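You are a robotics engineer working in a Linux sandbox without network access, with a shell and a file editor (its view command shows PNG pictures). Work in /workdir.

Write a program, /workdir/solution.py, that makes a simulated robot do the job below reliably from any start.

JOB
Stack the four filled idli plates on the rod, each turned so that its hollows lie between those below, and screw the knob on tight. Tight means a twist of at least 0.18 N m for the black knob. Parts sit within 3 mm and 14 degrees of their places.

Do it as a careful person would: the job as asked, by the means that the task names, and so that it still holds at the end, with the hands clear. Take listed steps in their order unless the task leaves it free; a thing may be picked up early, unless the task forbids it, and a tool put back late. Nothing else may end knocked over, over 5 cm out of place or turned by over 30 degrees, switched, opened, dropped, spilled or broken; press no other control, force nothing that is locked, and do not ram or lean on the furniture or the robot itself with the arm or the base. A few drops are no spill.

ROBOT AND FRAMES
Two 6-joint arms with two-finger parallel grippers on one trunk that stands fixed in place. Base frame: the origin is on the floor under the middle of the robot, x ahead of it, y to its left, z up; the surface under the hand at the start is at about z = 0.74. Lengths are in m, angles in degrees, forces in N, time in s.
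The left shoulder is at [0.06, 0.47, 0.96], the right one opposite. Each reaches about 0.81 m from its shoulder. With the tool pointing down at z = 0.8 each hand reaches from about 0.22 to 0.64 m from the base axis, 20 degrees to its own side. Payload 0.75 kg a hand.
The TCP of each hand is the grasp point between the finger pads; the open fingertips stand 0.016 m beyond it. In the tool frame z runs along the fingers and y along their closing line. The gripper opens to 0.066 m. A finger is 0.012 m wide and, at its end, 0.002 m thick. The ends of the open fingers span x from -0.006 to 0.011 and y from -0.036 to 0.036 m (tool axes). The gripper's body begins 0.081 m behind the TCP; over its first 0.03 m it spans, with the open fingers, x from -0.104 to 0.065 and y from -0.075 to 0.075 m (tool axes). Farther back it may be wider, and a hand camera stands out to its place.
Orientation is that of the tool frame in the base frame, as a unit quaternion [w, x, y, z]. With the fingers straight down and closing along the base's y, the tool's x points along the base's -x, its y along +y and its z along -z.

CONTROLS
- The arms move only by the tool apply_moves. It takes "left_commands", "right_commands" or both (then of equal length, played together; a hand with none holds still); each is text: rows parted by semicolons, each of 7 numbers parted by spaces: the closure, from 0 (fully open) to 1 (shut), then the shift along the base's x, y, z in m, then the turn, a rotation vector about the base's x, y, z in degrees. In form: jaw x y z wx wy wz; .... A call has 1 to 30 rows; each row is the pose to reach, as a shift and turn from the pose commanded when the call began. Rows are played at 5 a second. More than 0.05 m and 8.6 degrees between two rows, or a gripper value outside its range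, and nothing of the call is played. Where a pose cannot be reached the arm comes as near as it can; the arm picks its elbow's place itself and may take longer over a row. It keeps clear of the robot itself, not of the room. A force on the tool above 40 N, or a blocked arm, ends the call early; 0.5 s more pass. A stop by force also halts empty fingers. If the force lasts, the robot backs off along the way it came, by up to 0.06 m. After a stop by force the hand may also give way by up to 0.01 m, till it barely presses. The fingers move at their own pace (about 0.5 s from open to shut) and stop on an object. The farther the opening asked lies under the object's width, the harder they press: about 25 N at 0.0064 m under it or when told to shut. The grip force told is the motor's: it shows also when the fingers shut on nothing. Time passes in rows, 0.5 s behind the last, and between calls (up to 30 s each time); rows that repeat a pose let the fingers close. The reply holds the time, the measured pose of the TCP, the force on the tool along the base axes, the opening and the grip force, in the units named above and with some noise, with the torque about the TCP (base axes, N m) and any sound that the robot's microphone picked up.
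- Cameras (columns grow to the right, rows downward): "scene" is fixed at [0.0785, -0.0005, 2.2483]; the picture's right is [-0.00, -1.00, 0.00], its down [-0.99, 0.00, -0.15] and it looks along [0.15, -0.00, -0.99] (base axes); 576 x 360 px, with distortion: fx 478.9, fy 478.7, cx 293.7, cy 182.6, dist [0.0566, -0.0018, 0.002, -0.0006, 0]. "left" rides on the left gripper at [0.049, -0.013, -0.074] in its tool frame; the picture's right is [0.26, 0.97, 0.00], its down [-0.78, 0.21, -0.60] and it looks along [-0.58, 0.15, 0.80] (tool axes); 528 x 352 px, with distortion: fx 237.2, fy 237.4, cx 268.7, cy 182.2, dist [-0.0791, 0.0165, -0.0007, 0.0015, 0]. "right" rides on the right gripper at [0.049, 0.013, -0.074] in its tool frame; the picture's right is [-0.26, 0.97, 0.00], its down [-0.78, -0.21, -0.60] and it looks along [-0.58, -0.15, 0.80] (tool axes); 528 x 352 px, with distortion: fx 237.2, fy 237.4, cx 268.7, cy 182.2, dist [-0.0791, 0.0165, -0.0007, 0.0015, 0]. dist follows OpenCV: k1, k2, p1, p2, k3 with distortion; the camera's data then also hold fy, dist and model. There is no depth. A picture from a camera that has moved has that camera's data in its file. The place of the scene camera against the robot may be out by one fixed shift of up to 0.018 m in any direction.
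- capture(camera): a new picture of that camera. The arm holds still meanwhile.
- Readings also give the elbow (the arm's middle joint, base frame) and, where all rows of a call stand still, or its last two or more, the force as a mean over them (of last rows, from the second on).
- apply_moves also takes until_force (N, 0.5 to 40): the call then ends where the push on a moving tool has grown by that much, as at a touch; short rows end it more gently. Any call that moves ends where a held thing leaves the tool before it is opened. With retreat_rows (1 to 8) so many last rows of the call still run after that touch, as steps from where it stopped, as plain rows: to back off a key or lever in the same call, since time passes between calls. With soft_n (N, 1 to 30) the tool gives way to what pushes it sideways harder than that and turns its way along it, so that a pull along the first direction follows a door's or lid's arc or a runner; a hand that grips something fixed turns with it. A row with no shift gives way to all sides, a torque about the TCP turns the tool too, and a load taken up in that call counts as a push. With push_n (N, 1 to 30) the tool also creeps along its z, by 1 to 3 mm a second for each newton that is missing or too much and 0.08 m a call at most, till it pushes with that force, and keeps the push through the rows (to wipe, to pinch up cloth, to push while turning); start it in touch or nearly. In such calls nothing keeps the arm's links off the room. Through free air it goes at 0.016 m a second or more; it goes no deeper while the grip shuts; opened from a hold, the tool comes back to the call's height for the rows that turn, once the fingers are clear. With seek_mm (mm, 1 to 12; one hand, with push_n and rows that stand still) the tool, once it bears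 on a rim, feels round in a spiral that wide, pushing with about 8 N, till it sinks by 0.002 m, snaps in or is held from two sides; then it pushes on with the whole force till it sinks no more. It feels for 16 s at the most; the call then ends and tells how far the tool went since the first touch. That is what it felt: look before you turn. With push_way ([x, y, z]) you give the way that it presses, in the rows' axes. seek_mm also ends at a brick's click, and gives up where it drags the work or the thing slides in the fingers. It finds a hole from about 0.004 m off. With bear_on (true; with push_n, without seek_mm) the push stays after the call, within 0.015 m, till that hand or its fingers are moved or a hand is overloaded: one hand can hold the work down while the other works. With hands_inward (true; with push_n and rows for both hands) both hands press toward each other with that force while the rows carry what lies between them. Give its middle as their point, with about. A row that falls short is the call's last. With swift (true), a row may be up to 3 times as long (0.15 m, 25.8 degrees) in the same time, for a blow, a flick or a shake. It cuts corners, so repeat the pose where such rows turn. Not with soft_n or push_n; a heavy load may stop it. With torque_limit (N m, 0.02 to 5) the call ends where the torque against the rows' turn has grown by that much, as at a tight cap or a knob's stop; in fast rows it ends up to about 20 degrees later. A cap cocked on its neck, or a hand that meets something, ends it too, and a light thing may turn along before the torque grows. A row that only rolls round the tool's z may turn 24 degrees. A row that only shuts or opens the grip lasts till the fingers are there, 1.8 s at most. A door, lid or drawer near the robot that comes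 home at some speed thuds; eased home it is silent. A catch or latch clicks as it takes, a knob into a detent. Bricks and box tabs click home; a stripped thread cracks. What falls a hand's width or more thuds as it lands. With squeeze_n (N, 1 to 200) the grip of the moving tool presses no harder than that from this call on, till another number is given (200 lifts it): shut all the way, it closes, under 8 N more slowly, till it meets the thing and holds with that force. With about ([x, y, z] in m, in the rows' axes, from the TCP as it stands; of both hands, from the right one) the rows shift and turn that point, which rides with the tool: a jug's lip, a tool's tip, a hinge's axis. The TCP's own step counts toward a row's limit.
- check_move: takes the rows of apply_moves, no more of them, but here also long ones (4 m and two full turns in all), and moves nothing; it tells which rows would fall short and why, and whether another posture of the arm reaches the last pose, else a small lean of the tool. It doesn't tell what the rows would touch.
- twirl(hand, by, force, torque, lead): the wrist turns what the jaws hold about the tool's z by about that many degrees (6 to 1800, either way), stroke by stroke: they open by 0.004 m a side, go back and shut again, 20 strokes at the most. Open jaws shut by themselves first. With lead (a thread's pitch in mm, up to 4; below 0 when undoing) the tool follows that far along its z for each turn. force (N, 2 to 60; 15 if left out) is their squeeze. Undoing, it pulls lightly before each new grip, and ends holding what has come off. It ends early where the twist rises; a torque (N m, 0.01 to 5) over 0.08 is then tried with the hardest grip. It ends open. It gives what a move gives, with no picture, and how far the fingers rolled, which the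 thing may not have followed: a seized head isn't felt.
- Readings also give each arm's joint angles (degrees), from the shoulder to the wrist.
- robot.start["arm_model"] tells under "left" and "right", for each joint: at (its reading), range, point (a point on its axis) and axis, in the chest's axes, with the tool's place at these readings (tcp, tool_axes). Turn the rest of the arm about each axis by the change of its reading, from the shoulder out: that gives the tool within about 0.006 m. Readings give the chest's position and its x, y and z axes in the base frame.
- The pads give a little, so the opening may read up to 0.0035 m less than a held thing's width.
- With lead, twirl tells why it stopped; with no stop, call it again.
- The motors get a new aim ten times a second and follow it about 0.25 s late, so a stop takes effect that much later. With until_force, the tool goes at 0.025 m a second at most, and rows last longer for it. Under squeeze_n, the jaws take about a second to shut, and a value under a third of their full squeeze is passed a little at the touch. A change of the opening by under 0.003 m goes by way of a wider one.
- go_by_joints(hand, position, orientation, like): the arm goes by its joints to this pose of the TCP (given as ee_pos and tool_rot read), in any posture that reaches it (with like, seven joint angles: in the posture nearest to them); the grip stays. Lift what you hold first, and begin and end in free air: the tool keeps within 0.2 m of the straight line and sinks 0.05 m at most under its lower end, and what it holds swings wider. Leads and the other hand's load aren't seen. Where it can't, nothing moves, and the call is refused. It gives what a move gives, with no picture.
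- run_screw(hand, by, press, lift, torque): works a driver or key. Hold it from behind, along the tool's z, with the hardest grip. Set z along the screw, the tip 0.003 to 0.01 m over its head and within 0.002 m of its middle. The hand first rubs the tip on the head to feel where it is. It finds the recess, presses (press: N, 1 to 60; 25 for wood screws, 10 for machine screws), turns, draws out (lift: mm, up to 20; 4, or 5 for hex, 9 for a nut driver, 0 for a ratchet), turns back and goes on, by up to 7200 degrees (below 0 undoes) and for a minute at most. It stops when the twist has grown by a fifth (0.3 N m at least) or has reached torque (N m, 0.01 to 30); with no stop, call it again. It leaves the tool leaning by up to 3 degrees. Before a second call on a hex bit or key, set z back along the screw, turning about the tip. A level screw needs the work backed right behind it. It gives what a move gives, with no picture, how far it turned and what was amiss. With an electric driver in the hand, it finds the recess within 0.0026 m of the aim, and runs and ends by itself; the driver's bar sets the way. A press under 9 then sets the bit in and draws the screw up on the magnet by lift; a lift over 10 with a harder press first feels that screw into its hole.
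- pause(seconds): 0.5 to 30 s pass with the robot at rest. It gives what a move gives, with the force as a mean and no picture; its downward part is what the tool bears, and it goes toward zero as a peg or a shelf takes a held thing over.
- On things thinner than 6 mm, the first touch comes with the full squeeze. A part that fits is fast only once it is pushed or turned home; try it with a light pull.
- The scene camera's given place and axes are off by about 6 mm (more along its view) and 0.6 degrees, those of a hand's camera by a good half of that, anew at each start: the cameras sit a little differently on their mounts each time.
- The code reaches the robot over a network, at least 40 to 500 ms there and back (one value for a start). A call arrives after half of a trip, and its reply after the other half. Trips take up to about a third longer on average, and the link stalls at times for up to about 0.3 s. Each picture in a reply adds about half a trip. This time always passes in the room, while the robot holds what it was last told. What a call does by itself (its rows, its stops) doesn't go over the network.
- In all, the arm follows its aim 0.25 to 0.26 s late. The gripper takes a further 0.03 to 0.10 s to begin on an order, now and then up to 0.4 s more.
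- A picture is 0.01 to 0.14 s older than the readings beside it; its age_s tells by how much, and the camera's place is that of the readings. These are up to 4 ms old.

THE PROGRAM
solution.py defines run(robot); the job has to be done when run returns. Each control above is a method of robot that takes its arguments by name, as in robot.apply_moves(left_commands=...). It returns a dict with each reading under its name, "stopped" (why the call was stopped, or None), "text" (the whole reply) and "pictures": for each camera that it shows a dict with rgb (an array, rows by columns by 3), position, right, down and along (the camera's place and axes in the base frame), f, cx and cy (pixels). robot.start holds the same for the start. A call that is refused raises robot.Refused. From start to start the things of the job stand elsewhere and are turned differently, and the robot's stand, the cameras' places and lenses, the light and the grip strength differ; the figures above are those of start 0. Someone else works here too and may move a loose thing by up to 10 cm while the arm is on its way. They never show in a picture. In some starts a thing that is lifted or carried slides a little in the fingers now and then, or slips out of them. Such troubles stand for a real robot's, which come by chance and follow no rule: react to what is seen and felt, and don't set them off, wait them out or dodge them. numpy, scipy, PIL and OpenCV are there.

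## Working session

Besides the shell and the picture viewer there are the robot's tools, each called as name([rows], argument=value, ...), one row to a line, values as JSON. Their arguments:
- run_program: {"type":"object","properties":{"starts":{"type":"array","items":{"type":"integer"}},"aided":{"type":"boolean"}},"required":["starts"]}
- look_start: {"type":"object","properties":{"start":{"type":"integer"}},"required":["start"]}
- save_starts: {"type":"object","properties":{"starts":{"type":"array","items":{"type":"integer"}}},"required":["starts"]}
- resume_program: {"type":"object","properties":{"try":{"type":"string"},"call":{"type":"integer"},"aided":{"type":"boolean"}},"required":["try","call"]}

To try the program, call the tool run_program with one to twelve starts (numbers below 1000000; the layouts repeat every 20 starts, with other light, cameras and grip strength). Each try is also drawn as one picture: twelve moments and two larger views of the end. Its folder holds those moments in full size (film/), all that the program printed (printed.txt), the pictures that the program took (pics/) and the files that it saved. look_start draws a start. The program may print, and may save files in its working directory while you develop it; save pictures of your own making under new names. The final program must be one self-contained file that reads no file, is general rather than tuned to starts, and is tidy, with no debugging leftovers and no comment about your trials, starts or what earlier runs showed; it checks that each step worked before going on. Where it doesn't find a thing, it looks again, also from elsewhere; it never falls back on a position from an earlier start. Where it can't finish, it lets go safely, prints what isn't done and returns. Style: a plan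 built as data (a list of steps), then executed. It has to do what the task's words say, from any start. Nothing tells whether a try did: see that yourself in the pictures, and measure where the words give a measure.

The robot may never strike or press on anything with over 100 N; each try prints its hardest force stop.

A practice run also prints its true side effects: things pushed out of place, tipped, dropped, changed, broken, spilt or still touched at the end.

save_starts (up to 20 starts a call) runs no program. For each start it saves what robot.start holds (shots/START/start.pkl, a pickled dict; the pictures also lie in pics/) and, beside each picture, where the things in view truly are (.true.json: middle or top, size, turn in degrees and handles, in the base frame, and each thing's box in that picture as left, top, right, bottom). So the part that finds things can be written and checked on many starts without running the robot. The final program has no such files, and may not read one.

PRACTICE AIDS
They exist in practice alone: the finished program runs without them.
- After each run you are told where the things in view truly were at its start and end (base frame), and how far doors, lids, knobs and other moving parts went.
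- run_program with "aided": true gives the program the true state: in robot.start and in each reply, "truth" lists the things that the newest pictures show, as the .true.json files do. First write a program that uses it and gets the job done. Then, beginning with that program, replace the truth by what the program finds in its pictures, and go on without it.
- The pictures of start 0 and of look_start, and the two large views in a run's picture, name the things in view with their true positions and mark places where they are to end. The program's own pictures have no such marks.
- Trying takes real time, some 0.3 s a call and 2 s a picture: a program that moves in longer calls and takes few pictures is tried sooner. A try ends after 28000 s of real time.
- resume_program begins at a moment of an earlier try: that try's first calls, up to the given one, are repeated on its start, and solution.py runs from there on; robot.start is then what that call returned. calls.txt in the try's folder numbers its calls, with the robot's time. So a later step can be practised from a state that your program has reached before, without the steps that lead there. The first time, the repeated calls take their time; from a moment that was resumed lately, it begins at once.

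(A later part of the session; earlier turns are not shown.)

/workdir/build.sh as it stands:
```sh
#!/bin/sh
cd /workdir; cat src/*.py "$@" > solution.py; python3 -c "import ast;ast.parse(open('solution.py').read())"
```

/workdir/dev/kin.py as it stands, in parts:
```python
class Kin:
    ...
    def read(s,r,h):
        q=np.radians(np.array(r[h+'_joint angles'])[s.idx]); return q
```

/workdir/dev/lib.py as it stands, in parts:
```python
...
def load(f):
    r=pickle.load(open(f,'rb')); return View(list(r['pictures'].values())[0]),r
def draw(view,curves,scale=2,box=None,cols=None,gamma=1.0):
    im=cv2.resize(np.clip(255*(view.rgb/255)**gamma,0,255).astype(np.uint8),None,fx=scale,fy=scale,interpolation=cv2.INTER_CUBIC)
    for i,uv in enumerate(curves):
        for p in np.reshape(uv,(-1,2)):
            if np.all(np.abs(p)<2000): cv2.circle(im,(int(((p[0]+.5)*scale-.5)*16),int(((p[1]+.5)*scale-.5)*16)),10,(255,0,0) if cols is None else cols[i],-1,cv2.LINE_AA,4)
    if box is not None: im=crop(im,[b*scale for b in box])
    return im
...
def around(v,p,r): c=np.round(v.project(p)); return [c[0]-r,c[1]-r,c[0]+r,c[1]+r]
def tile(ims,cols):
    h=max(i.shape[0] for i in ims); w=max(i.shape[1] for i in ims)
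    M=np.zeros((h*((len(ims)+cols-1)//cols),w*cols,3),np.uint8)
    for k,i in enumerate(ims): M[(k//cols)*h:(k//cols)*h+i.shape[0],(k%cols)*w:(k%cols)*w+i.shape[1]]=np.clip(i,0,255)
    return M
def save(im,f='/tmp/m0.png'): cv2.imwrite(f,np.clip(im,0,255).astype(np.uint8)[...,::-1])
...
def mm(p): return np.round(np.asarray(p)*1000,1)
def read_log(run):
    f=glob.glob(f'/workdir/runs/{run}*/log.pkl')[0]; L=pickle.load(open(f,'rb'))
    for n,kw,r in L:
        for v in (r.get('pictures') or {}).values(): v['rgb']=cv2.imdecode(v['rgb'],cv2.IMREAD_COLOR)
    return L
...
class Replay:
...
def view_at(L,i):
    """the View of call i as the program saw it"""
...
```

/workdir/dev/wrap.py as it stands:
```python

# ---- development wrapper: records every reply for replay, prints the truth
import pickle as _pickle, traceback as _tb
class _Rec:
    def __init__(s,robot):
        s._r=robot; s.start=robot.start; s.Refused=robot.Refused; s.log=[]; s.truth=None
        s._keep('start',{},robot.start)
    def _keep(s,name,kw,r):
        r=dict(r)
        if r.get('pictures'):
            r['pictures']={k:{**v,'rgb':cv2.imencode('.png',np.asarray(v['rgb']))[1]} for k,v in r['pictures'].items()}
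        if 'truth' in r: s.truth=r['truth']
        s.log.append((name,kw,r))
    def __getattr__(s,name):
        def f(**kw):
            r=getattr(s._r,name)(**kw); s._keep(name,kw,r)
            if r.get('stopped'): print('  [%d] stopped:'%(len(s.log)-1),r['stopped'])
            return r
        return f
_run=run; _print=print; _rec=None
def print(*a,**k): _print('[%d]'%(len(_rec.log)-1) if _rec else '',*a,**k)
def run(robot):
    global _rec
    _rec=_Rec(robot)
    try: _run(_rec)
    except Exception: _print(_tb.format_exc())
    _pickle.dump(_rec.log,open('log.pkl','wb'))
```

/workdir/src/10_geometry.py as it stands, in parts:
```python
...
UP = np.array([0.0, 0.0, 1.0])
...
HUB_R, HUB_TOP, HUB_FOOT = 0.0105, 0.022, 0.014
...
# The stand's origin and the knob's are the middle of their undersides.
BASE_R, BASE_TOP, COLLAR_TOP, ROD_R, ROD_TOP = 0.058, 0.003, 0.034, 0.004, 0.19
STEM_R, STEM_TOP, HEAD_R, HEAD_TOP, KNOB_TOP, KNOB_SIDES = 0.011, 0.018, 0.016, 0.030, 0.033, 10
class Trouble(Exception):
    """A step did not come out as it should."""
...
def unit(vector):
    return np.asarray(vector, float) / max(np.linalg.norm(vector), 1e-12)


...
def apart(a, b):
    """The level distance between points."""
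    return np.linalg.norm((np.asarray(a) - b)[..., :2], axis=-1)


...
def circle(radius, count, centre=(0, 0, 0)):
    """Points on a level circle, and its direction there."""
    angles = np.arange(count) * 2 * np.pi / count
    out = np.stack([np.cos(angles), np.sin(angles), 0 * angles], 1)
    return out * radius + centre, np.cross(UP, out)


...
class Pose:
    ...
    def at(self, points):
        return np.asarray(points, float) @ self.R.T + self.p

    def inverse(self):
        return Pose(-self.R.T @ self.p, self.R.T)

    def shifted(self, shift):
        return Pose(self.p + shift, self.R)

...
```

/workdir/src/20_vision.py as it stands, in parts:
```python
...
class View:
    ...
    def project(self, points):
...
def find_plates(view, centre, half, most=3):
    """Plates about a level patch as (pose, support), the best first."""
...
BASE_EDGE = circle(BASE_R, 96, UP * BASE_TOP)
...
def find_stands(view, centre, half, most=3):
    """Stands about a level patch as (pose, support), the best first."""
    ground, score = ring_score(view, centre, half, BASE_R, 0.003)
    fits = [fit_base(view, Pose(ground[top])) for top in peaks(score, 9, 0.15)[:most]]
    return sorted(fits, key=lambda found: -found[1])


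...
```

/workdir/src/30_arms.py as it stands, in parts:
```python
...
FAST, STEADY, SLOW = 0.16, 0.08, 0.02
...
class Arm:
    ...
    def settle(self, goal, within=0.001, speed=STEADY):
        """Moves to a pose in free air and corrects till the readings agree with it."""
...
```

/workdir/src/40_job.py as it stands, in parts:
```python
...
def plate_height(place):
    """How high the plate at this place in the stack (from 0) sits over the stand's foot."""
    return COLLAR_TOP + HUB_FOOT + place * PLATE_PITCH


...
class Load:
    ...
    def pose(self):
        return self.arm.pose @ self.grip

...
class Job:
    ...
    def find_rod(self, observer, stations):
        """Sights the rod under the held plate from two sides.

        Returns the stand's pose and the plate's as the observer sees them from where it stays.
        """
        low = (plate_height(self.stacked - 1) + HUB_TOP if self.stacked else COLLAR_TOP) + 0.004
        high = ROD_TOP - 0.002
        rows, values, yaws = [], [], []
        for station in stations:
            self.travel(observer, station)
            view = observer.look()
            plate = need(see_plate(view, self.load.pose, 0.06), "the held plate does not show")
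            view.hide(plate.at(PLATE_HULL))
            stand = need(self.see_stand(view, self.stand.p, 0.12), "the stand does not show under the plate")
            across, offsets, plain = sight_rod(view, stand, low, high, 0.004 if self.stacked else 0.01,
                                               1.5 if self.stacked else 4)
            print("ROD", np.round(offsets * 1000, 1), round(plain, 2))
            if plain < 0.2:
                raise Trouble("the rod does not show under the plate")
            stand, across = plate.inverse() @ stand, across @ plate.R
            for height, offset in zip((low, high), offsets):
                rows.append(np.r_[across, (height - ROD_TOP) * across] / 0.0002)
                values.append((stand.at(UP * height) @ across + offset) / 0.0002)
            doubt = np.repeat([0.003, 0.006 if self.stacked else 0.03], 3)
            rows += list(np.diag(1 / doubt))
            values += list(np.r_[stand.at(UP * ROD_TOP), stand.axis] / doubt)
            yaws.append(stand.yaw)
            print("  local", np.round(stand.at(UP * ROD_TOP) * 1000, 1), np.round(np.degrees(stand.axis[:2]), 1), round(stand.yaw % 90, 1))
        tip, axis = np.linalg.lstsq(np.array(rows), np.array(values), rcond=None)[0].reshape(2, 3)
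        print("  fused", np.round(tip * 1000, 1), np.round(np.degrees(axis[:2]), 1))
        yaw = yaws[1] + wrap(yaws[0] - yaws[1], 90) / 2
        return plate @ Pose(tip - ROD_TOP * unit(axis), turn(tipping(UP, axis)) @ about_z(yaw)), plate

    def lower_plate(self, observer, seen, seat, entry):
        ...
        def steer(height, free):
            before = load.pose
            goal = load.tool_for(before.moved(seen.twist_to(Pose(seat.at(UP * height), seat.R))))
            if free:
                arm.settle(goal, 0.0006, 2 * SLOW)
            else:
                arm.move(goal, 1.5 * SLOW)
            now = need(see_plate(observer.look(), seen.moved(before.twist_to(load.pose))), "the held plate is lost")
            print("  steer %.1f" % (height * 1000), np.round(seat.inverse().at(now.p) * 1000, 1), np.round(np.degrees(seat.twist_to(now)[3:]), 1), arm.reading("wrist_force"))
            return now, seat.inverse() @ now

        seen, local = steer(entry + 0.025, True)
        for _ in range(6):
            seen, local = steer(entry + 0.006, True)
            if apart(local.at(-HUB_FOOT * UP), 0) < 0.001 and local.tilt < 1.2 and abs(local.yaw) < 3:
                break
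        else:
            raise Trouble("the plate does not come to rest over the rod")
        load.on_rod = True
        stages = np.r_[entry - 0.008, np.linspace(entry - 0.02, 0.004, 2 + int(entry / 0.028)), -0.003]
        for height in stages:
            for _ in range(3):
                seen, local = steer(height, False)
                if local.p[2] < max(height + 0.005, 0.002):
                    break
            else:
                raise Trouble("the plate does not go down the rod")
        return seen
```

View /tmp/m0.png

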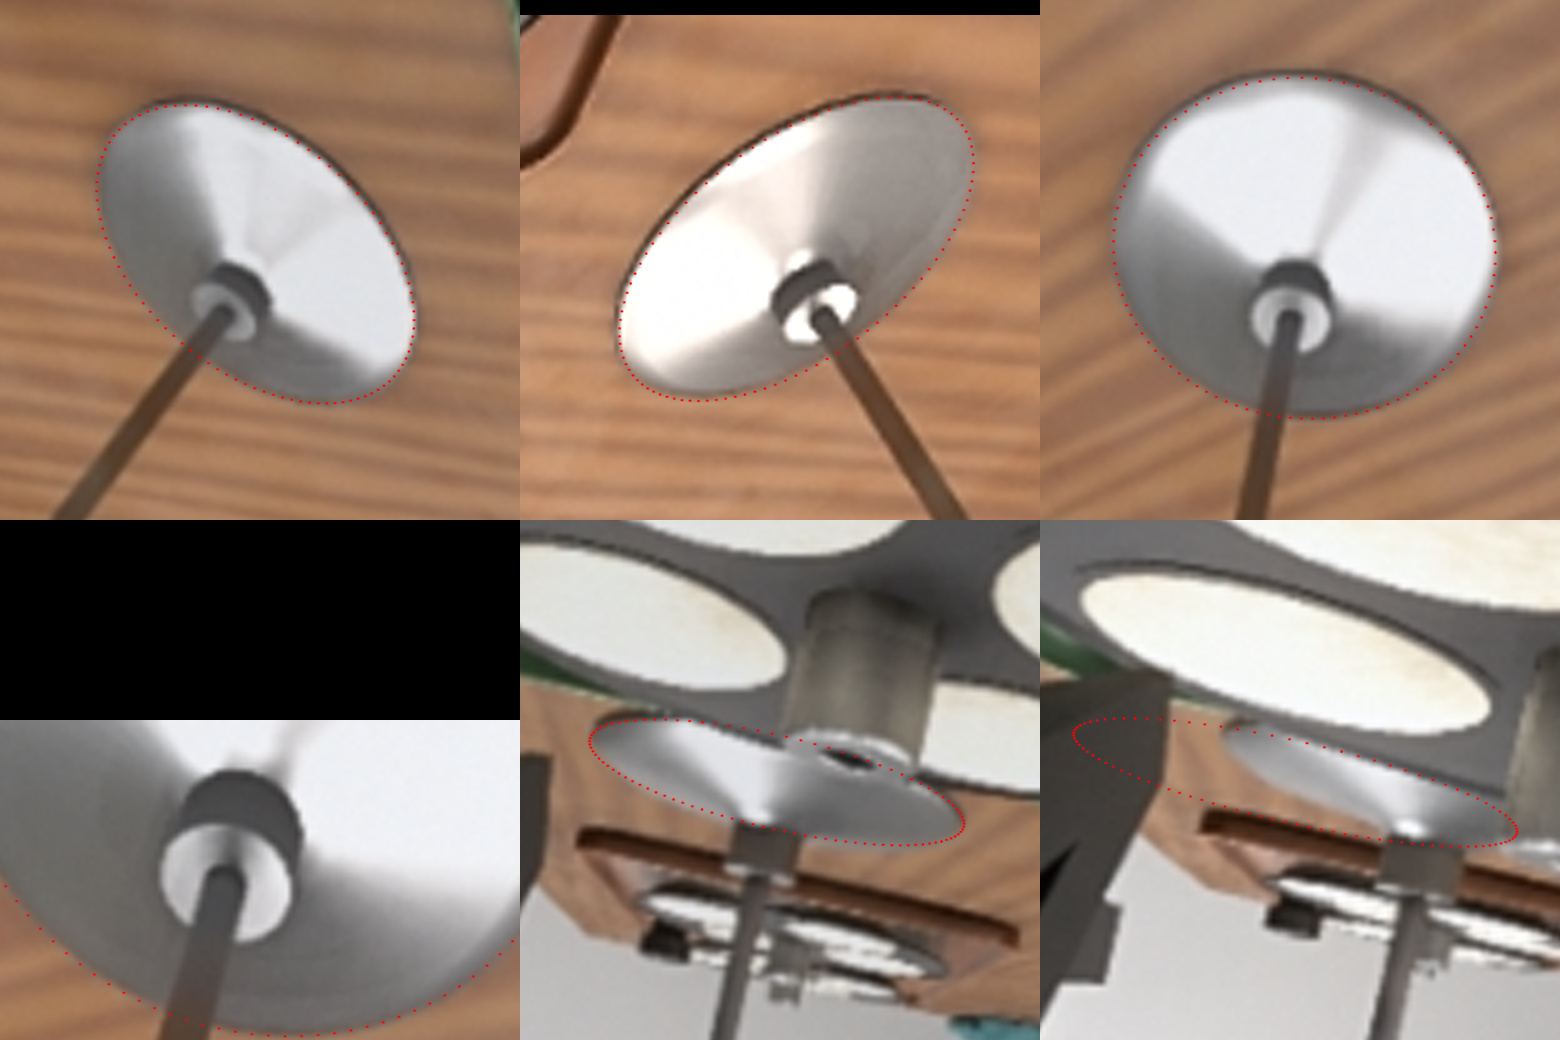

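```bash
cd /workdir && python3 - <<'E'
import re
f='src/10_geometry.py'; s=open(f).read()
s=s.replace("0.058, 0.003, 0.034, 0.004, 0.19","0.058, 0.003, 0.030, 0.004, 0.19")
open(f,'w').write(s)
f='src/40_job.py'; s=open(f).read()
old=s[s.index("            stand, across = plate.inverse() @ stand, across @ plate.R"):s.index("            yaws.append(stand.yaw)")]
new='''            stand, eye, across = plate.inverse() @ stand, plate.inverse().at(view.pose.p), across @ plate.R
            sight = unit(stand.at(UP * middle) - eye)
            for height, way, offset, doubt in ((low, across, offsets[0], 0.0002), (high, across, offsets[1], 0.0002),
                                               (middle, np.cross(sight, across), 0, 0.001),
                                               (middle, sight, 0, 0.002 if self.stacked else 0.008)):
                rows.append(np.r_[way, (height - ROD_TOP) * way] / doubt)
                values.append((stand.at(UP * height) @ way + offset) / doubt)
            doubt = 0.006 if self.stacked else 0.03
            rows += list(np.eye(6)[3:] / doubt)
            values += list(stand.axis / doubt)
'''
s=s.replace(old,new)
s=s.replace('''        low = (plate_height(self.stacked - 1) + HUB_TOP if self.stacked else COLLAR_TOP) + 0.004
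        high = ROD_TOP - 0.002
''','''        middle = plate_height(self.stacked - 1) if self.stacked else BASE_TOP
        low, high = plate_height(self.stacked) - HUB_FOOT + 0.004, ROD_TOP - 0.002
''')
old=s[s.index("        seen, local = steer(entry + 0.025, True)"):]
new='''        seen, local = steer(entry + 0.025, True)
        for _ in range(6):
            seen, local = steer(entry + 0.008, True)
            if apart(local.at(-HUB_FOOT * UP), 0) < 0.001 and local.tilt < 1.2 and abs(local.yaw) < 3:
                break
        else:
            raise Trouble("the plate does not come to rest over the rod")
        load.on_rod, stalls = True, 0
        for _ in range(30):
            height = local.p[2]
            step = 0.014 if height > entry - 0.012 else np.clip(height - 0.003, 0.007, 0.026)
            seen, local = steer(height - step, False)
            stalls = stalls + 1 if height - local.p[2] < 0.001 else 0
            if stalls and abs(local.p[2]) < 0.008 or abs(local.p[2]) < 0.001:
                return seen
            if stalls > 2 or local.p[2] < -0.008:
                break
        raise Trouble("the plate does not go down the rod")
'''
s=s.replace(old,new)
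s=s.replace("arm.settle(goal, 0.0006, 2 * SLOW)","arm.settle(goal, 0.0007, 2 * SLOW)")
open(f,'w').write(s)
E
cat > /tmp/a.py <<'E'
exec(open('/workdir/dev/lib.py').read())
L=read_log('010')
try: run(Replay(L,60))
except EndOfLog as e: print(e)
E
python3 /tmp/a.py; ./build.sh dev/wrap.py
```

```text
== check the hand cameras 0.0
== find the stand and the plates 16.9
== bring the stand within reach 16.9
== stack plate 1 56.6
ROD [1.4 3.2] 0.7
  local [-14.7  -4.2 -80.4] [-6.6  1.6] 43.3
ROD [-0.  -3.4] 0.53
  local [ -8.2  -0.4 -71.2] [-4.3  2. ] 42.1
  fused [ -7.4  -5.7 -73.4] [-3.9  0.5]
call 60: wanted apply_moves
```

```bash
cd /workdir && cat > /tmp/a.py <<'E'
exec(open('/workdir/dev/lib.py').read())
L=read_log('010')
v=view_at(L,89)
pl=find_plates(v,np.array([0.356,0.068,0.795]),0.04)[0]; print(mm(pl[0].p),pl[1],pl[0].axis)
pl=pl[0]
ims=[]
for i in (69,58):
    w=view_at(L,i)
    s=find_stands(w,np.array([0.356,0.068,0.745]),0.04)[0][0]; print(mm(s.p),s.axis, mm(pl.inverse().at(s.p)))
    st=pl.shifted(-0.044*pl.axis)
    cur=[w.project(st.at(BASE_EDGE[0])),w.project(st.at(circle(0.012,16,UP*0.03)[0])),w.project(st.at(circle(0.004,8,UP*0.19)[0])),w.project(s.at(BASE_EDGE[0]))]
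    ims.append(draw(w,cur,scale=5,box=around(w,s.p+UP*0.09,85),cols=[(0,255,0)]*3+[(255,0,0)]))
save(tile(ims,2))
E
python3 /tmp/a.py
```

```text
[359.6  64.6 795.5] 0.8177083333333334 [ 0.05 -0.03  1.  ]
[356.   68.5 749.1] [ 0.03 -0.02  1.  ] [  1.    2.8 -46.7]
[356.3  68.7 747.6] [ 0.03 -0.02  1.  ] [  1.3   2.6 -48.1]
```

View /tmp/m0.png

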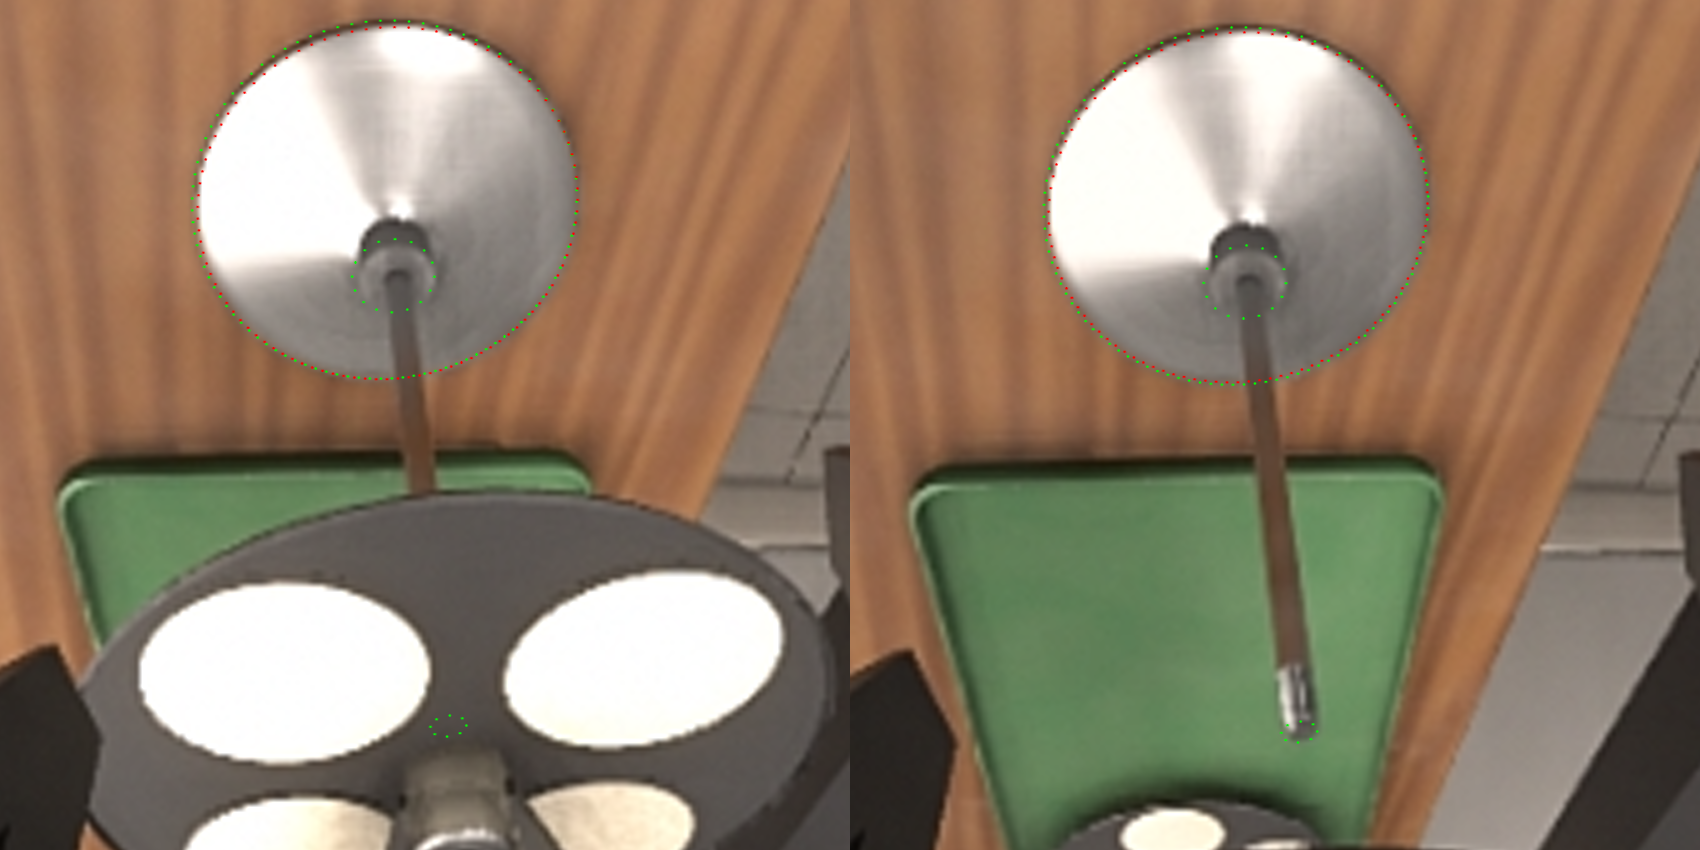

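```bash
cd /workdir && python3 - <<'E'
f='src/10_geometry.py'; s=open(f).read()
s=s.replace("0.058, 0.003, 0.030, 0.004, 0.19","0.0575, 0.003, 0.030, 0.004, 0.19")
open(f,'w').write(s)
f='src/40_job.py'; s=open(f).read()
old=s[s.index("        seen, local = steer(entry + 0.025, True)"):]
new='''        doubt = 0.005 if self.stacked else 0.012
        seen, local = steer(entry + 0.028, True)
        for _ in range(6):
            seen, local = steer(entry + doubt, True)
            if apart(local.at(-HUB_FOOT * UP), 0) < 0.001 and local.tilt < 1.2 and abs(local.yaw) < 3:
                break
        else:
            raise Trouble("the plate does not come to rest over the rod")
        load.on_rod, stalls = True, 0
        for _ in range(30):
            height = local.p[2]
            step = 0.012 if height > entry - 0.012 else np.clip(height - 0.004, 0.006, 0.026)
            seen, local = steer(height - step, False)
            stalls = stalls + 1 if height - local.p[2] < 0.001 else 0
            if stalls and abs(local.p[2]) < doubt:
                return seen
            if stalls > 2 or local.p[2] < -doubt:
                break
        raise Trouble("the plate does not go down the rod")
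'''
s=s.replace(old,new)
open(f,'w').write(s)
E
./build.sh dev/wrap.py
```

```text
(no output)
```

run_program(starts=[4,9,0], aided=true)

```text
start 4: the program ran to its end; ended at 407 s after 282 calls; force stops 0; side effects: none; picture: runs/011_start4/film.png
truly, at the start (base frame, m): idli stand rod middle [0.519, 0.038, 0.835], turned -97.0 degrees; idli plate middle [0.368, 0.448, 0.762], turned 103.0 degrees; idli plate middle [0.379, 0.249, 0.762], turned 125.0 degrees; idli plate middle [0.393, -0.171, 0.762], turned 156.0 degrees; idli plate middle [0.403, -0.37, 0.762], turned 114.0 degrees; black knob middle [0.326, -0.274, 0.76], turned 93.0 degrees; long brown tray middle [0.398, -0.271, 0.746], turned -87.0 degrees; long green tray middle [0.374, 0.349, 0.746], turned -87.0 degrees
truly, at the end (base frame, m): idli stand rod middle [0.373, 0.059, 0.835], turned -96.0 degrees; idli plate middle [0.373, 0.059, 0.824], turned 89.0 degrees; idli plate middle [0.373, 0.059, 0.788], turned 136.0 degrees; idli plate middle [0.373, 0.059, 0.86], turned 133.0 degrees; idli plate middle [0.373, 0.058, 0.896], turned 87.0 degrees; black knob middle [0.326, -0.274, 0.76], turned 93.0 degrees; long green tray middle [0.374, 0.348, 0.746], turned -87.0 degrees; long brown tray middle [0.398, -0.271, 0.746], turned -87.0 degrees
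0.4  -0.8 120.6] [ 1.6  0.  -1.2] [-1.8, 1.9, 5.5]
[124]   steer 108.6 [-9.000e-01 -1.000e-01  1.059e+02] [ 0.5  0.1 -0. ] [0.3, -2.0, 2.8]
[126]   steer 79.9 [-0.6  1.8 78.6] [0.3 0.  0.2] [2.5, -3.1, 2.9]
[128]   steer 52.6 [-0.8  1.6 49.7] [-0.2 -0.1  0.1] [0.5, -0.9, 3.3]
[130]   steer 23.7 [-1.   3.6 21. ] [ 0.2 -0.1  0.4] [1.4, -0.9, 2.9]
[132]   steer 4.0 [-0.4  3.   0.6] [ 0.6 -0.   0.1] [-2.5, 3.8, 3.6]
[134]   steer -5.4 [ 1.8  0.  -0.9] [ 0.2 -0.3  0.1] [-3.7, 5.5, 7.7]
[136]   steer -6.9 [ 2.3 -1.1 -0.7] [ 0.1 -0.1 -0.3] [1.4, 3.5, 13.6]
[140] SEAT [ 2.  -0.4 -1. ] -4.5
[140] == stack plate 3 216.8
[165] ROD [0.3 0.3] 0.53
[165]   local [ -2.1  -8.  -58.8] [ 2.7 -3.8] 45.3
[167] ROD [0.2 0.2] 0.48
[167]   local [ -2.1  -8.5 -58.5] [ 2.6 -4. ] 45.4
[167]   fused [ -1.6  -8.2 -58.7] [ 2.7 -3.8]
[176]   steer 116.0 [  0.5  -0.4 112.8] [-0.1 -0.1 -0. ] [6.5, 8.7, 1.2]
[185]   steer 93.0 [ 2.5  0.2 90.8] [ 0.3 -0.3  0.1] [7.8, 11.3, -0.2]
[194]   steer 93.0 [ 0.4 -0.1 94.8] [ 0.1 -0.1 -0. ] [4.8, 7.3, -4.6]
[196]   steer 82.8 [ 0.4  0.1 85.5] [ 0.5 -0.3 -0. ] [6.9, 9.9, 2.1]
[198]   steer 73.5 [-0.8  0.2 77.9] [ 0.6 -0.4  0.4] [3.8, 7.2, 3.5]
[200]   steer 65.9 [-0.1 -0.8 66.5] [-0.1 -0.2 -0.1] [-4.5, -6.9, -1.4]
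[202]   steer 40.5 [-0.5  0.2 40. ] [ 0.2 -0.1  0.5] [2.4, 2.9, 3.7]
[204]   steer 14.0 [-1.8  0.1  9.6] [-0.4  0.4 -0. ] [2.9, 3.0, 2.3]
[206]   steer 3.6 [-2.6  0.   1.5] [-0.2  0.2  0. ] [3.3, 4.1, 2.5]
[208]   steer -4.5 [-0.9  0.6 -0.4] [0.2 0.3 0.1] [-8.2, -12.3, 9.3]
[210]   steer -6.4 [ 1.4  1.3 -0.2] [ 0.1  0.1 -0.2] [-6.5, -11.3, 10.7]
[214] SEAT [0.5 1.2 0.1] -0.8
[214] == stack plate 4 313.6
[241] ROD [ 0.5 -0.7] 0.46
[241]   local [ -8.1  -0.5 -63.9] [3.6 0.6] 46.3
[243] ROD [0.1 0.6] 0.41
[243]   local [ -9.2   0.2 -65.6] [3.7 0.8] 46.4
[243]   fused [ -8.8  -0.7 -64.5] [3.7 0.2]
[252]   steer 80.0 [ 0.1  1.6 79.4] [-0.1 -0.   0.5] [7.2, 13.0, -2.6]
[261]   steer 57.0 [-0.6  2.6 55.5] [0.1 0.4 0.6] [-6.3, -10.9, -6.1]
[266]   steer 57.0 [-0.5  0.2 57.3] [ 0.2  0.1 -0. ] [8.0, 13.8, -2.0]
[268]   steer 45.3 [-0.2 -0.4 46.9] [ 0.3 -0.4  0.2] [4.3, 7.8, 1.4]
[270]   steer 34.9 [-0.6 -0.2 42.4] [ 0.7 -0.2  0. ] [2.3, 5.9, 3.2]
[272]   steer 30.4 [-0.1  1.2 31.3] [ 0.6 -0.2  0.3] [1.2, 2.7, 4.2]
[274]   steer 5.3 [-0.4 -0.2  3.5] [-0.   0.2  0. ] [2.5, 4.6, 3.4]
[276]   steer -2.5 [ 0.4 -0.1 -1.6] [-0.4  0.   0.2] [4.0, 6.2, 9.1]
[278]   steer -7.6 [ 1.   1.  -1.6] [-1.   0.4  0.2] [3.0, 6.5, 15.4]
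[282] SEAT [ 0.  -0.  -1.5] -0.6

start 9: the program ran to its end; ended at 576 s after 334 calls; force stops 0; side effects: none; picture: runs/011_start9/film.png
truly, at the start (base frame, m): idli stand rod middle [0.469, -0.026, 0.835], turned -118.0 degrees; idli plate middle [0.372, 0.417, 0.762], turned 99.0 degrees; idli plate middle [0.368, 0.217, 0.762], turned 121.0 degrees; idli plate middle [0.443, -0.244, 0.762], turned 139.0 degrees; idli plate middle [0.394, -0.438, 0.762], turned 97.0 degrees; black knob middle [0.349, -0.324, 0.76], turned 76.0 degrees; long brown tray middle [0.418, -0.341, 0.746], turned -104.0 degrees; long green tray middle [0.37, 0.317, 0.746], turned -91.0 degrees
truly, at the end (base frame, m): idli stand rod middle [0.367, -0.065, 0.835], turned -117.0 degrees; idli plate middle [0.367, -0.065, 0.824], turned -30.0 degrees; idli plate middle [0.367, -0.065, 0.788], turned -165.0 degrees; idli plate middle [0.367, -0.065, 0.86], turned 102.0 degrees; idli plate middle [0.366, -0.065, 0.896], turned 61.0 degrees; black knob middle [0.349, -0.324, 0.76], turned 76.0 degrees; long brown tray middle [0.418, -0.341, 0.746], turned -104.0 degrees; long green tray middle [0.37, 0.317, 0.746], turned -91.0 degrees
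 125.1] [-0.5 -0.4 -0.1] [7.1, -6.3, 1.2]
[182]   steer 113.1 [  0.2  -1.2 119.3] [-0.6 -0.4  0. ] [2.6, -2.2, 1.2]
[184]   steer 107.3 [ 1.000e-01 -1.500e+00  1.084e+02] [-0.3 -0.2 -0.2] [0.7, -0.8, 3.5]
[186]   steer 82.4 [-1.4 -3.1 80.8] [ 0.2 -0.  -0.1] [2.5, -3.7, 2.8]
[188]   steer 54.8 [-2.1 -4.2 50.8] [ 0.3 -0.  -0.1] [1.8, -2.3, 2.9]
[190]   steer 24.8 [-2.3 -5.  19.4] [ 0.5  0.  -0. ] [1.5, -1.4, 2.5]
[192]   steer 4.0 [-0.5 -1.4  1.8] [-0.2  0.2  0.5] [-2.0, 2.1, 2.8]
[194]   steer -4.2 [ 0.3 -0.8 -0.1] [-0.1 -0.   0.1] [-10.7, 13.8, 4.1]
[196]   steer -6.1 [ 1.7  2.2 -0.3] [ 0.  -0.2  0.6] [-5.5, 8.8, 8.4]
[200] SEAT [ 1.4  1.7 -0.5] 0.8
[200] == stack plate 3 350.8
[231] ROD [ 0.5 -0.6] 0.51
[231]   local [ -3.3  -2.9 -60.8] [ 2.1 -3.3] 36.9
[233] ROD [-0.5 -0.3] 0.5
[233]   local [ -3.7  -2.8 -60.7] [ 2.  -3.2] 37.0
[233]   fused [ -3.9  -2.6 -60.1] [ 1.8 -3.6]
[242]   steer 116.0 [  0.9  -1.  114.6] [-0.3 -0.1  0.3] [7.5, 9.6, -1.0]
[245]   steer 93.0 [-1.2  1.6 93.2] [0.6 0.  0.3] [1.4, 2.1, 3.7]
[254]   steer 93.0 [ 0.   0.1 93.7] [-0.1 -0.1 -0.1] [1.7, 1.9, -4.2]
[256]   steer 81.7 [-0.4  2.5 86.6] [ 0.8  0.1 -0.2] [2.2, 2.6, 3.0]
[258]   steer 74.6 [-0.4 -0.8 74.7] [ 0.2 -0.1 -0.2] [2.2, 2.2, 4.1]
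[260]   steer 48.7 [-1.  -0.6 46.8] [ 0.2 -0.  -0.1] [3.4, 4.5, 3.9]
[262]   steer 20.8 [-2.2 -1.1 18. ] [-0.   0.1  0.1] [3.9, 1.8, 3.5]
[264]   steer 4.0 [-2.3 -1.2  0.8] [-0.5  0.3  0. ] [4.4, 2.4, 4.1]
[266]   steer -5.2 [-0.3  0.  -0.6] [-0.8  0.6  0.2] [2.2, -0.2, 16.3]
[268]   steer -6.6 [ 0.   0.2 -0.5] [-0.7  0.5  0.1] [5.5, 1.8, 18.2]
[272] SEAT [-0.8 -0.7 -0.5] -3.4
[272] == stack plate 4 468.6
[296] ROD [-0.5 -1.7] 0.35
[296]   local [ -8.5  -2.  -61.8] [3.7 0.2] 45.2
[298] ROD [-0.1 -0.3] 0.46
[298]   local [ -8.8  -2.5 -64.5] [3.8 0.4] 45.1
[298]   fused [ -8.9  -3.3 -63.1] [ 3.7 -0.2]
[304]   steer 80.0 [-0.6 -0.3 79.6] [-0.3 -0.1  0.4] [9.1, 11.7, 1.3]
[313]   steer 57.0 [-1.5  0.  55.6] [-0.   0.3 -0. ] [6.2, 8.7, -2.2]
[318]   steer 57.0 [ 0.4  0.3 57.5] [-0.  -0.2  0.1] [1.5, 1.9, -5.4]
[320]   steer 45.5 [ 0.6 -1.3 49.6] [ 0.1 -0.3  0.1] [3.3, 3.8, 3.8]
[322]   steer 37.6 [ 0.2  0.1 38.3] [ 0.1 -0.2  0. ] [1.2, 0.2, 3.2]
[324]   steer 12.3 [-0.2  0.4 12.2] [ 0.2 -0.5 -0. ] [3.6, 2.6, 4.8]
[326]   steer 4.0 [-0.3 -0.2  2.9] [ 0.1 -0.   0.1] [1.8, -0.5, 2.8]
[328]   steer -3.1 [-0.3  0.3 -1.8] [-0.1  0.2  0.1] [4.5, 3.7, 8.3]
[330]   steer -7.8 [ 0.3  1.7 -1.8] [-0.7  0.8 -0.1] [2.1, 1.7, 17.0]
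[334] SEAT [-0.4  0.2 -1.7] 4.0

start 0: the program ran to its end; ended at 270 s after 195 calls; force stops 0; side effects: none; picture: runs/011_start0/film.png
truly, at the start (base frame, m): idli stand rod middle [0.425, 0.05, 0.835], turned -91.0 degrees; idli plate middle [0.342, 0.445, 0.762], turned 101.0 degrees; idli plate middle [0.328, 0.226, 0.762], turned -169.0 degrees; idli plate middle [0.405, -0.142, 0.762], turned 152.0 degrees; idli plate middle [0.402, -0.342, 0.762], turned 110.0 degrees; black knob middle [0.331, -0.241, 0.76], turned 89.0 degrees; long green tray middle [0.344, 0.345, 0.746], turned -89.0 degrees; long brown tray middle [0.403, -0.242, 0.746], turned -91.0 degrees
truly, at the end (base frame, m): idli stand rod middle [0.331, 0.043, 0.835], turned -91.0 degrees; idli plate middle [0.332, 0.043, 0.824], turned 43.0 degrees; idli plate middle [0.331, 0.042, 0.788], turned -92.0 degrees; idli plate middle [0.403, -0.141, 0.762], turned 155.0 degrees; idli plate middle [0.402, -0.342, 0.762], turned 110.0 degrees; long brown tray middle [0.403, -0.242, 0.746], turned -91.0 degrees; long green tray middle [0.344, 0.345, 0.746], turned -89.0 degrees
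 [ 0.  -0.1 -0.2] [-4.4, 9.6, 7.4]
[95]   steer -4.9 [-3.3 -1.6  1.2] [-0.1 -0.1 -0.4] [-0.6, -2.7, 8.8]
[99] SEAT [-3.1 -1.6  1.3] -0.4
[99] == stack plate 2 140.4
[126] ROD [0.8 0.3] 0.56
[126]   local [  6.4  -3.7 -64.5] [-0.6  1. ] 43.6
[128] ROD [ 0.4 -0.1] 0.46
[128]   local [  6.3  -3.6 -64.5] [-0.5  1.1] 43.7
[128]   fused [  5.9  -3.4 -64.7] [-0.5  1.3]
[137]   steer 152.0 [  1.7  -1.1 151.4] [ 0.1  0.2 -0.1] [-1.7, 4.6, -8.1]
[146]   steer 129.0 [  2.    1.2 128.5] [ 0.2 -0.2  0.2] [4.4, -11.1, -4.1]
[155]   steer 129.0 [ -0.6   0.  129.1] [-0.  -0.2 -0.1] [2.5, -8.0, 1.0]
[157]   steer 117.1 [-5.000e-01 -1.000e-01  1.249e+02] [-0.6 -0.2  0.2] [0.6, -2.0, 2.7]
[159]   steer 112.9 [ 1.000e-01 -6.000e-01  1.136e+02] [-0.1 -0.2 -0.1] [0.7, -1.5, 3.2]
[161]   steer 101.6 [-0.6 -0.1 99.3] [ 0.3 -0.1 -0.1] [-1.0, -2.1, 3.2]
[163]   steer 73.3 [-0.   0.6 70.2] [ 0.4 -0.  -0.1] [-0.2, -1.2, 3.2]
[165]   steer 44.2 [ 0.3  1.1 42.2] [ 0.3 -0.2 -0. ] [-0.7, -1.6, 3.7]
[167]   steer 16.2 [ 0.   0.7 13. ] [ 0.3 -0.2 -0.2] [-0.6, -2.0, 2.6]
[169]   steer 4.0 [0.6 0.6 3.8] [0.  0.  0.1] [-1.6, 1.7, 2.4]
[171]   steer -2.2 [ 0.8  1.1 -0. ] [-0.  -0.2 -0.5] [-1.7, -0.2, 7.6]
[173]   steer -6.0 [ 1.2  1.1 -0.1] [-0.  -0.2 -0.4] [-5.1, 10.1, 13.8]
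[177] SEAT [1.1 1.  0.1] -0.4
[177] == stack plate 3 241.5
[195]   [195] stopped: stopped in row 8 (right hand): the held thing left the tool; the commanded pose is now the measured one
Traceback (most recent call last):
  File "solution.py", line 1125, in run
    try: _run(_rec)
         ~~~~^^^^^^
  File "solution.py", line 1100, in run
    step(job, *arguments)
    ~~~~^^^^^^^^^^^^^^^^^
  File "solution.py", line 1004, in stack_plate
    self.carry(swing, hover, see_plate)
    ~~~~~~~~~~^^^^^^^^^^^^^^^^^^^^^^^^^
  File "solution.py", line 957, in carry
    arm.settle(load.tool_for(Pose(at_height(load.pose.p, TABLE_Z + height), level)), 0.006)
    ~~~~~~~~~~^^^^^^^^^^^^^^^^^^^^^^^^^^^^^^^^^^^^^^^^^^^^^^^^^^^^^^^^^^^^^^^^^^^^^^^^^^^^^
  File "solution.py", line 612, in settle
    self.move(goal, SLOW if attempt else speed)
    ~~~~~~~~~^^^^^^^^^^^^^^^^^^^^^^^^^^^^^^^^^^
  File "solution.py", line 603, in move
    self.follow(path, speed)
    ~~~~~~~~~~~^^^^^^^^^^^^^
  File "solution.py", line 596, in follow
    raise Trouble(f"the {self.name} arm was stopped: {stopped}")
<run_path>.Trouble: the right arm was stopped: stopped in row 8 (right hand): the held thing left the tool; the commanded pose is now the measured one
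```

View /workdir/runs/011_start4/film.png

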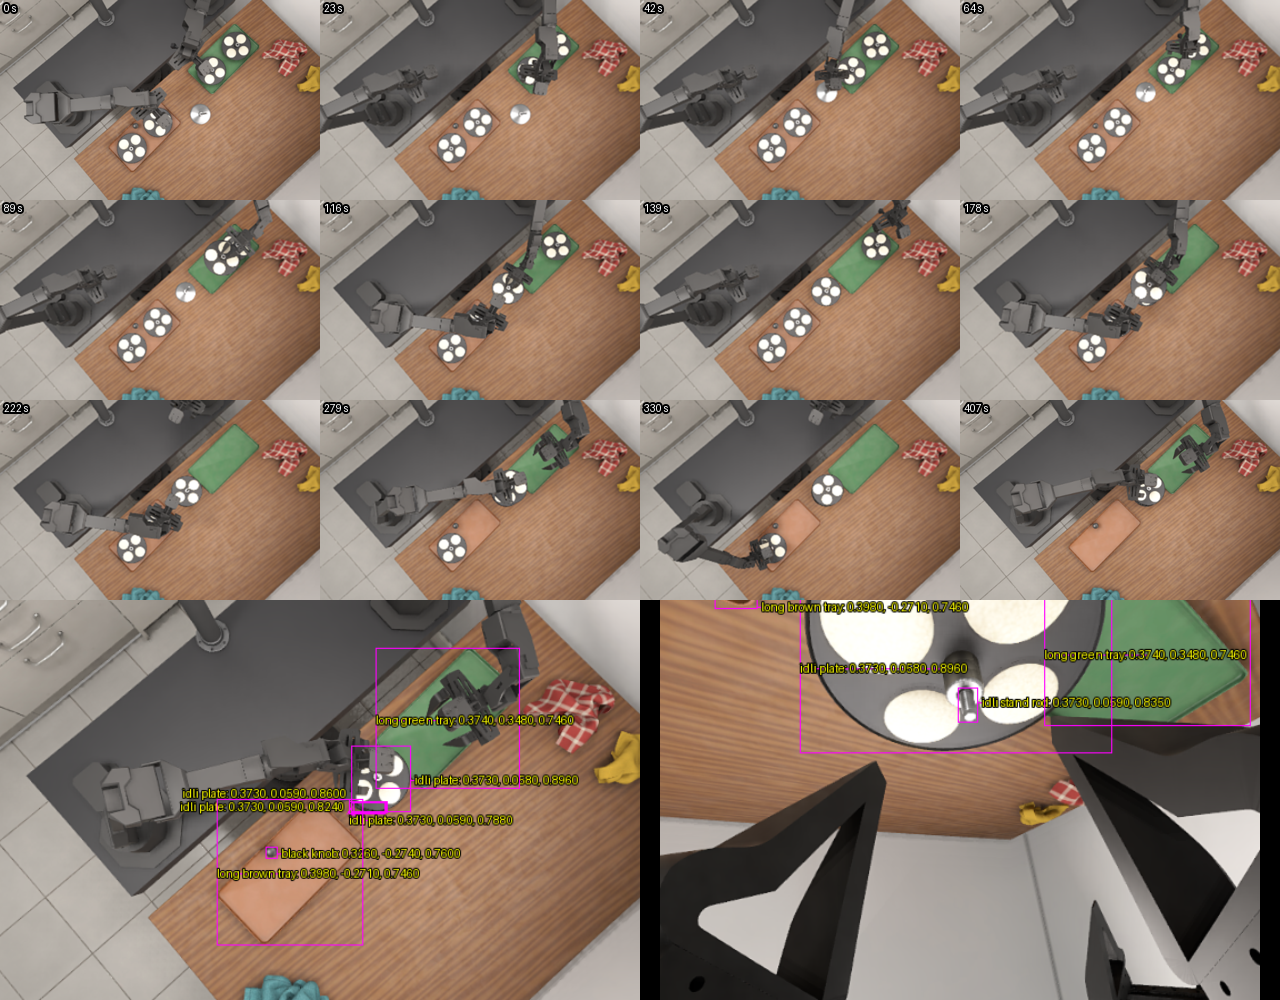

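```bash
cd /workdir && cat > /tmp/a.py <<'E'
exec(open('/workdir/dev/lib.py').read())
L=read_log('011_start0')
for i in range(186,len(L)):
    n,kw,r=L[i]
    print(i,n,r.get('t'),r.get('right_ee_pos'),r.get('right_opening'),[(t['centre'],t['tilt']) for t in r['truth'] if 'plate' in t['name'] and -0.2<t['centre'][1]<-0.1])
print(L[-1][2]['text'][:1500])
print(L[-1][1])
print(L[-1][2].keys())
L=read_log('011_start9')
for i in range(190,275):
    n,kw,r=L[i]
    if n=='apply_moves': print(i,round(r['t'],1),len(list(kw.values())[0].split(';')),end=' | ')
E
python3 /tmp/a.py
```

```text
186 apply_moves 260.1 [0.3958, -0.1341, 0.7909] 0.0659 [([0.405, -0.142, 0.762], 0)]
187 capture None None None [([0.405, -0.142, 0.762], 0)]
188 apply_moves 261.4 [0.4034, -0.1341, 0.7808] 0.0659 [([0.405, -0.142, 0.762], 0)]
189 apply_moves 262.5 [0.4043, -0.1337, 0.7818] 0.0659 [([0.405, -0.142, 0.762], 0)]
190 apply_moves 263.5 [0.4018, -0.133, 0.7806] 0.0659 [([0.405, -0.142, 0.762], 0)]
191 capture None None None [([0.405, -0.142, 0.762], 0)]
192 apply_moves 265.7 [0.4013, -0.1324, 0.7806] 0.0215 [([0.404, -0.141, 0.762], 0)]
193 capture None None None [([0.404, -0.141, 0.762], 0)]
194 apply_moves 268.0 [0.3995, -0.1333, 0.812] 0.0214 [([0.401, -0.141, 0.793], 1)]
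195 apply_moves 270.2 [0.4046, -0.1257, 0.895] 0.0 [([0.403, -0.141, 0.762], 0)]
t: 270.2
left_ee_pos: [0.1192, 0.2492, 1.0335]
left_tool_rot: [-0.013, 0.598, 0.801, -0.008]
left_wrist_force: [-0.5, 1.6, -1.6]
left_moment: [-0.18, -0.12, 0.0]
left_opening: 0.0661
left_gripper_force: 0.2
left_joint angles: [73.6, -24.1, 0.0, 118.9, 1.6, 85.8, -0.1]
left_elbow: [0.0411, 0.5369, 1.2564]
right_ee_pos: [0.4046, -0.1257, 0.895]
right_tool_rot: [0.203, -0.108, 0.973, 0.022]
right_wrist_force: [2.6, 2.4, 4.6]
right_moment: [-0.19, 0.15, -0.05]
right_opening: 0.0
right_gripper_force: 19.2
right_joint angles: [50.8, 20.0, 0.0, 98.6, -20.7, 44.4, 50.7]
right_elbow: [0.1606, -0.3461, 1.2232]
right joints allow a turn about the tool's z of: [120.0, -220.0]
chest position: [-0.0001, 0.0001, 0.9599]
chest axes: [[1.0, 0.0, 0.0], [0.0, 1.0, 0.0], [0.0, 0.0, 1.0]]
stopped in row 8 (right hand): the held thing left the tool; the commanded pose is now the measured one
{'right_commands': '1.00000 -0.00011 0.00011 0.00303 -0.05205 0.21303 -0.18899; 1.00000 0.00150 0.00203 0.01228 0.32198 -0.00999 -0.18285; 1.00000 0.00133 0.00184 0.02443 0.44875 0.04599 -0.15931; 1.00000 0.00112 0.00159 0.03999 0.61041 0.11591 -0.12940; 1.00000 0.00096 0.00137 0.05554 0.76864 0.17918 -0.10411; 1.00000 0.00084 0.00115 0.07110 0.92451 0.23813 -0.08212; 1.00000 0.00069 0.00093 0.08665 1.08151 0.29889 -0.05788; 1.00000 0.00053 0.00071 0.10220 1.23937 0.36096 -0.03161; 1.00000 0.00036 0.00047 0.11775 1.39782 0.42386 -0.00358; 1.00000 0.00016 0.00022 0.13330 1.55666 0.48722 0.02597; 1.00000 -0.00004 -0.00005 0.14885 1.71569 0.55075 0.05678; 1.00000 -0.00022 -0.00030 0.16440 1.87262 0.61091 0.08451; 1.00000 -0.00035 -0.00051 0.17993 2.02753 0.66804 0.10912; 1.00000 -0.00045 -0.00068 0.19207 2.14846 0.71260 0.12870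; 1.00000 -0.00058 -0.00083 0.19936 2.22351 0.74303 0.14567; 1.00000 -0.00065 -0.00091 0.20179 2.24954 0.75466 0.15348'}
dict_keys(['stopped', 'text', 't', 'left_ee_pos', 'left_tool_rot', 'left_wrist_force', 'left_moment', 'left_opening', 'left_gripper_force', 'left_joint angles', 'left_elbow', 'right_ee_pos', 'right_tool_rot', 'right_wrist_force', 'right_moment', 'right_opening', 'right_gripper_force', 'right_joint angles', 'right_elbow', "right joints allow a turn about the tool's z of", 'chest position', 'chest axes', 'stopped in row 8 (right hand)', 'truth', 'pictures'])
191 338.8 4 | 193 341.0 2 | 195 343.2 2 | 197 346.0 4 | 198 348.6 8 | 199 350.8 6 | 201 356.6 19 | 202 360.6 15 | 204 364.3 9 | 206 367.8 8 | 207 369.2 2 | 209 372.0 5 | 211 374.2 2 | 212 375.6 2 | 213 377.1 2 | 214 378.5 2 | 215 379.9 2 | 216 381.3 2 | 217 382.6 2 | 218 384.1 2 | 220 386.9 4 | 222 390.0 7 | 223 394.3 16 | 224 395.9 3 | 225 397.7 3 | 227 402.7 16 | 228 404.1 2 | 230 408.1 11 | 232 414.7 21 | 234 417.9 4 | 235 419.3 2 | 236 420.7 2 | 237 422.0 2 | 238 423.4 2 | 239 424.8 2 | 240 426.1 2 | 241 427.5 2 | 243 430.1 4 | 244 431.4 2 | 246 433.6 2 | 247 435.0 2 | 248 436.5 2 | 249 437.9 2 | 250 439.3 2 | 251 440.7 2 | 252 442.1 2 | 253 443.5 2 | 255 445.8 3 | 257 448.3 3 | 259 451.2 6 | 261 454.2 6 | 263 456.6 3 | 265 458.8 2 | 267 460.9 2 | 269 463.6 4 | 270 466.4 9 | 271 468.6 6 | 273 473.2 14 | 274 477.9 18 | 
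```

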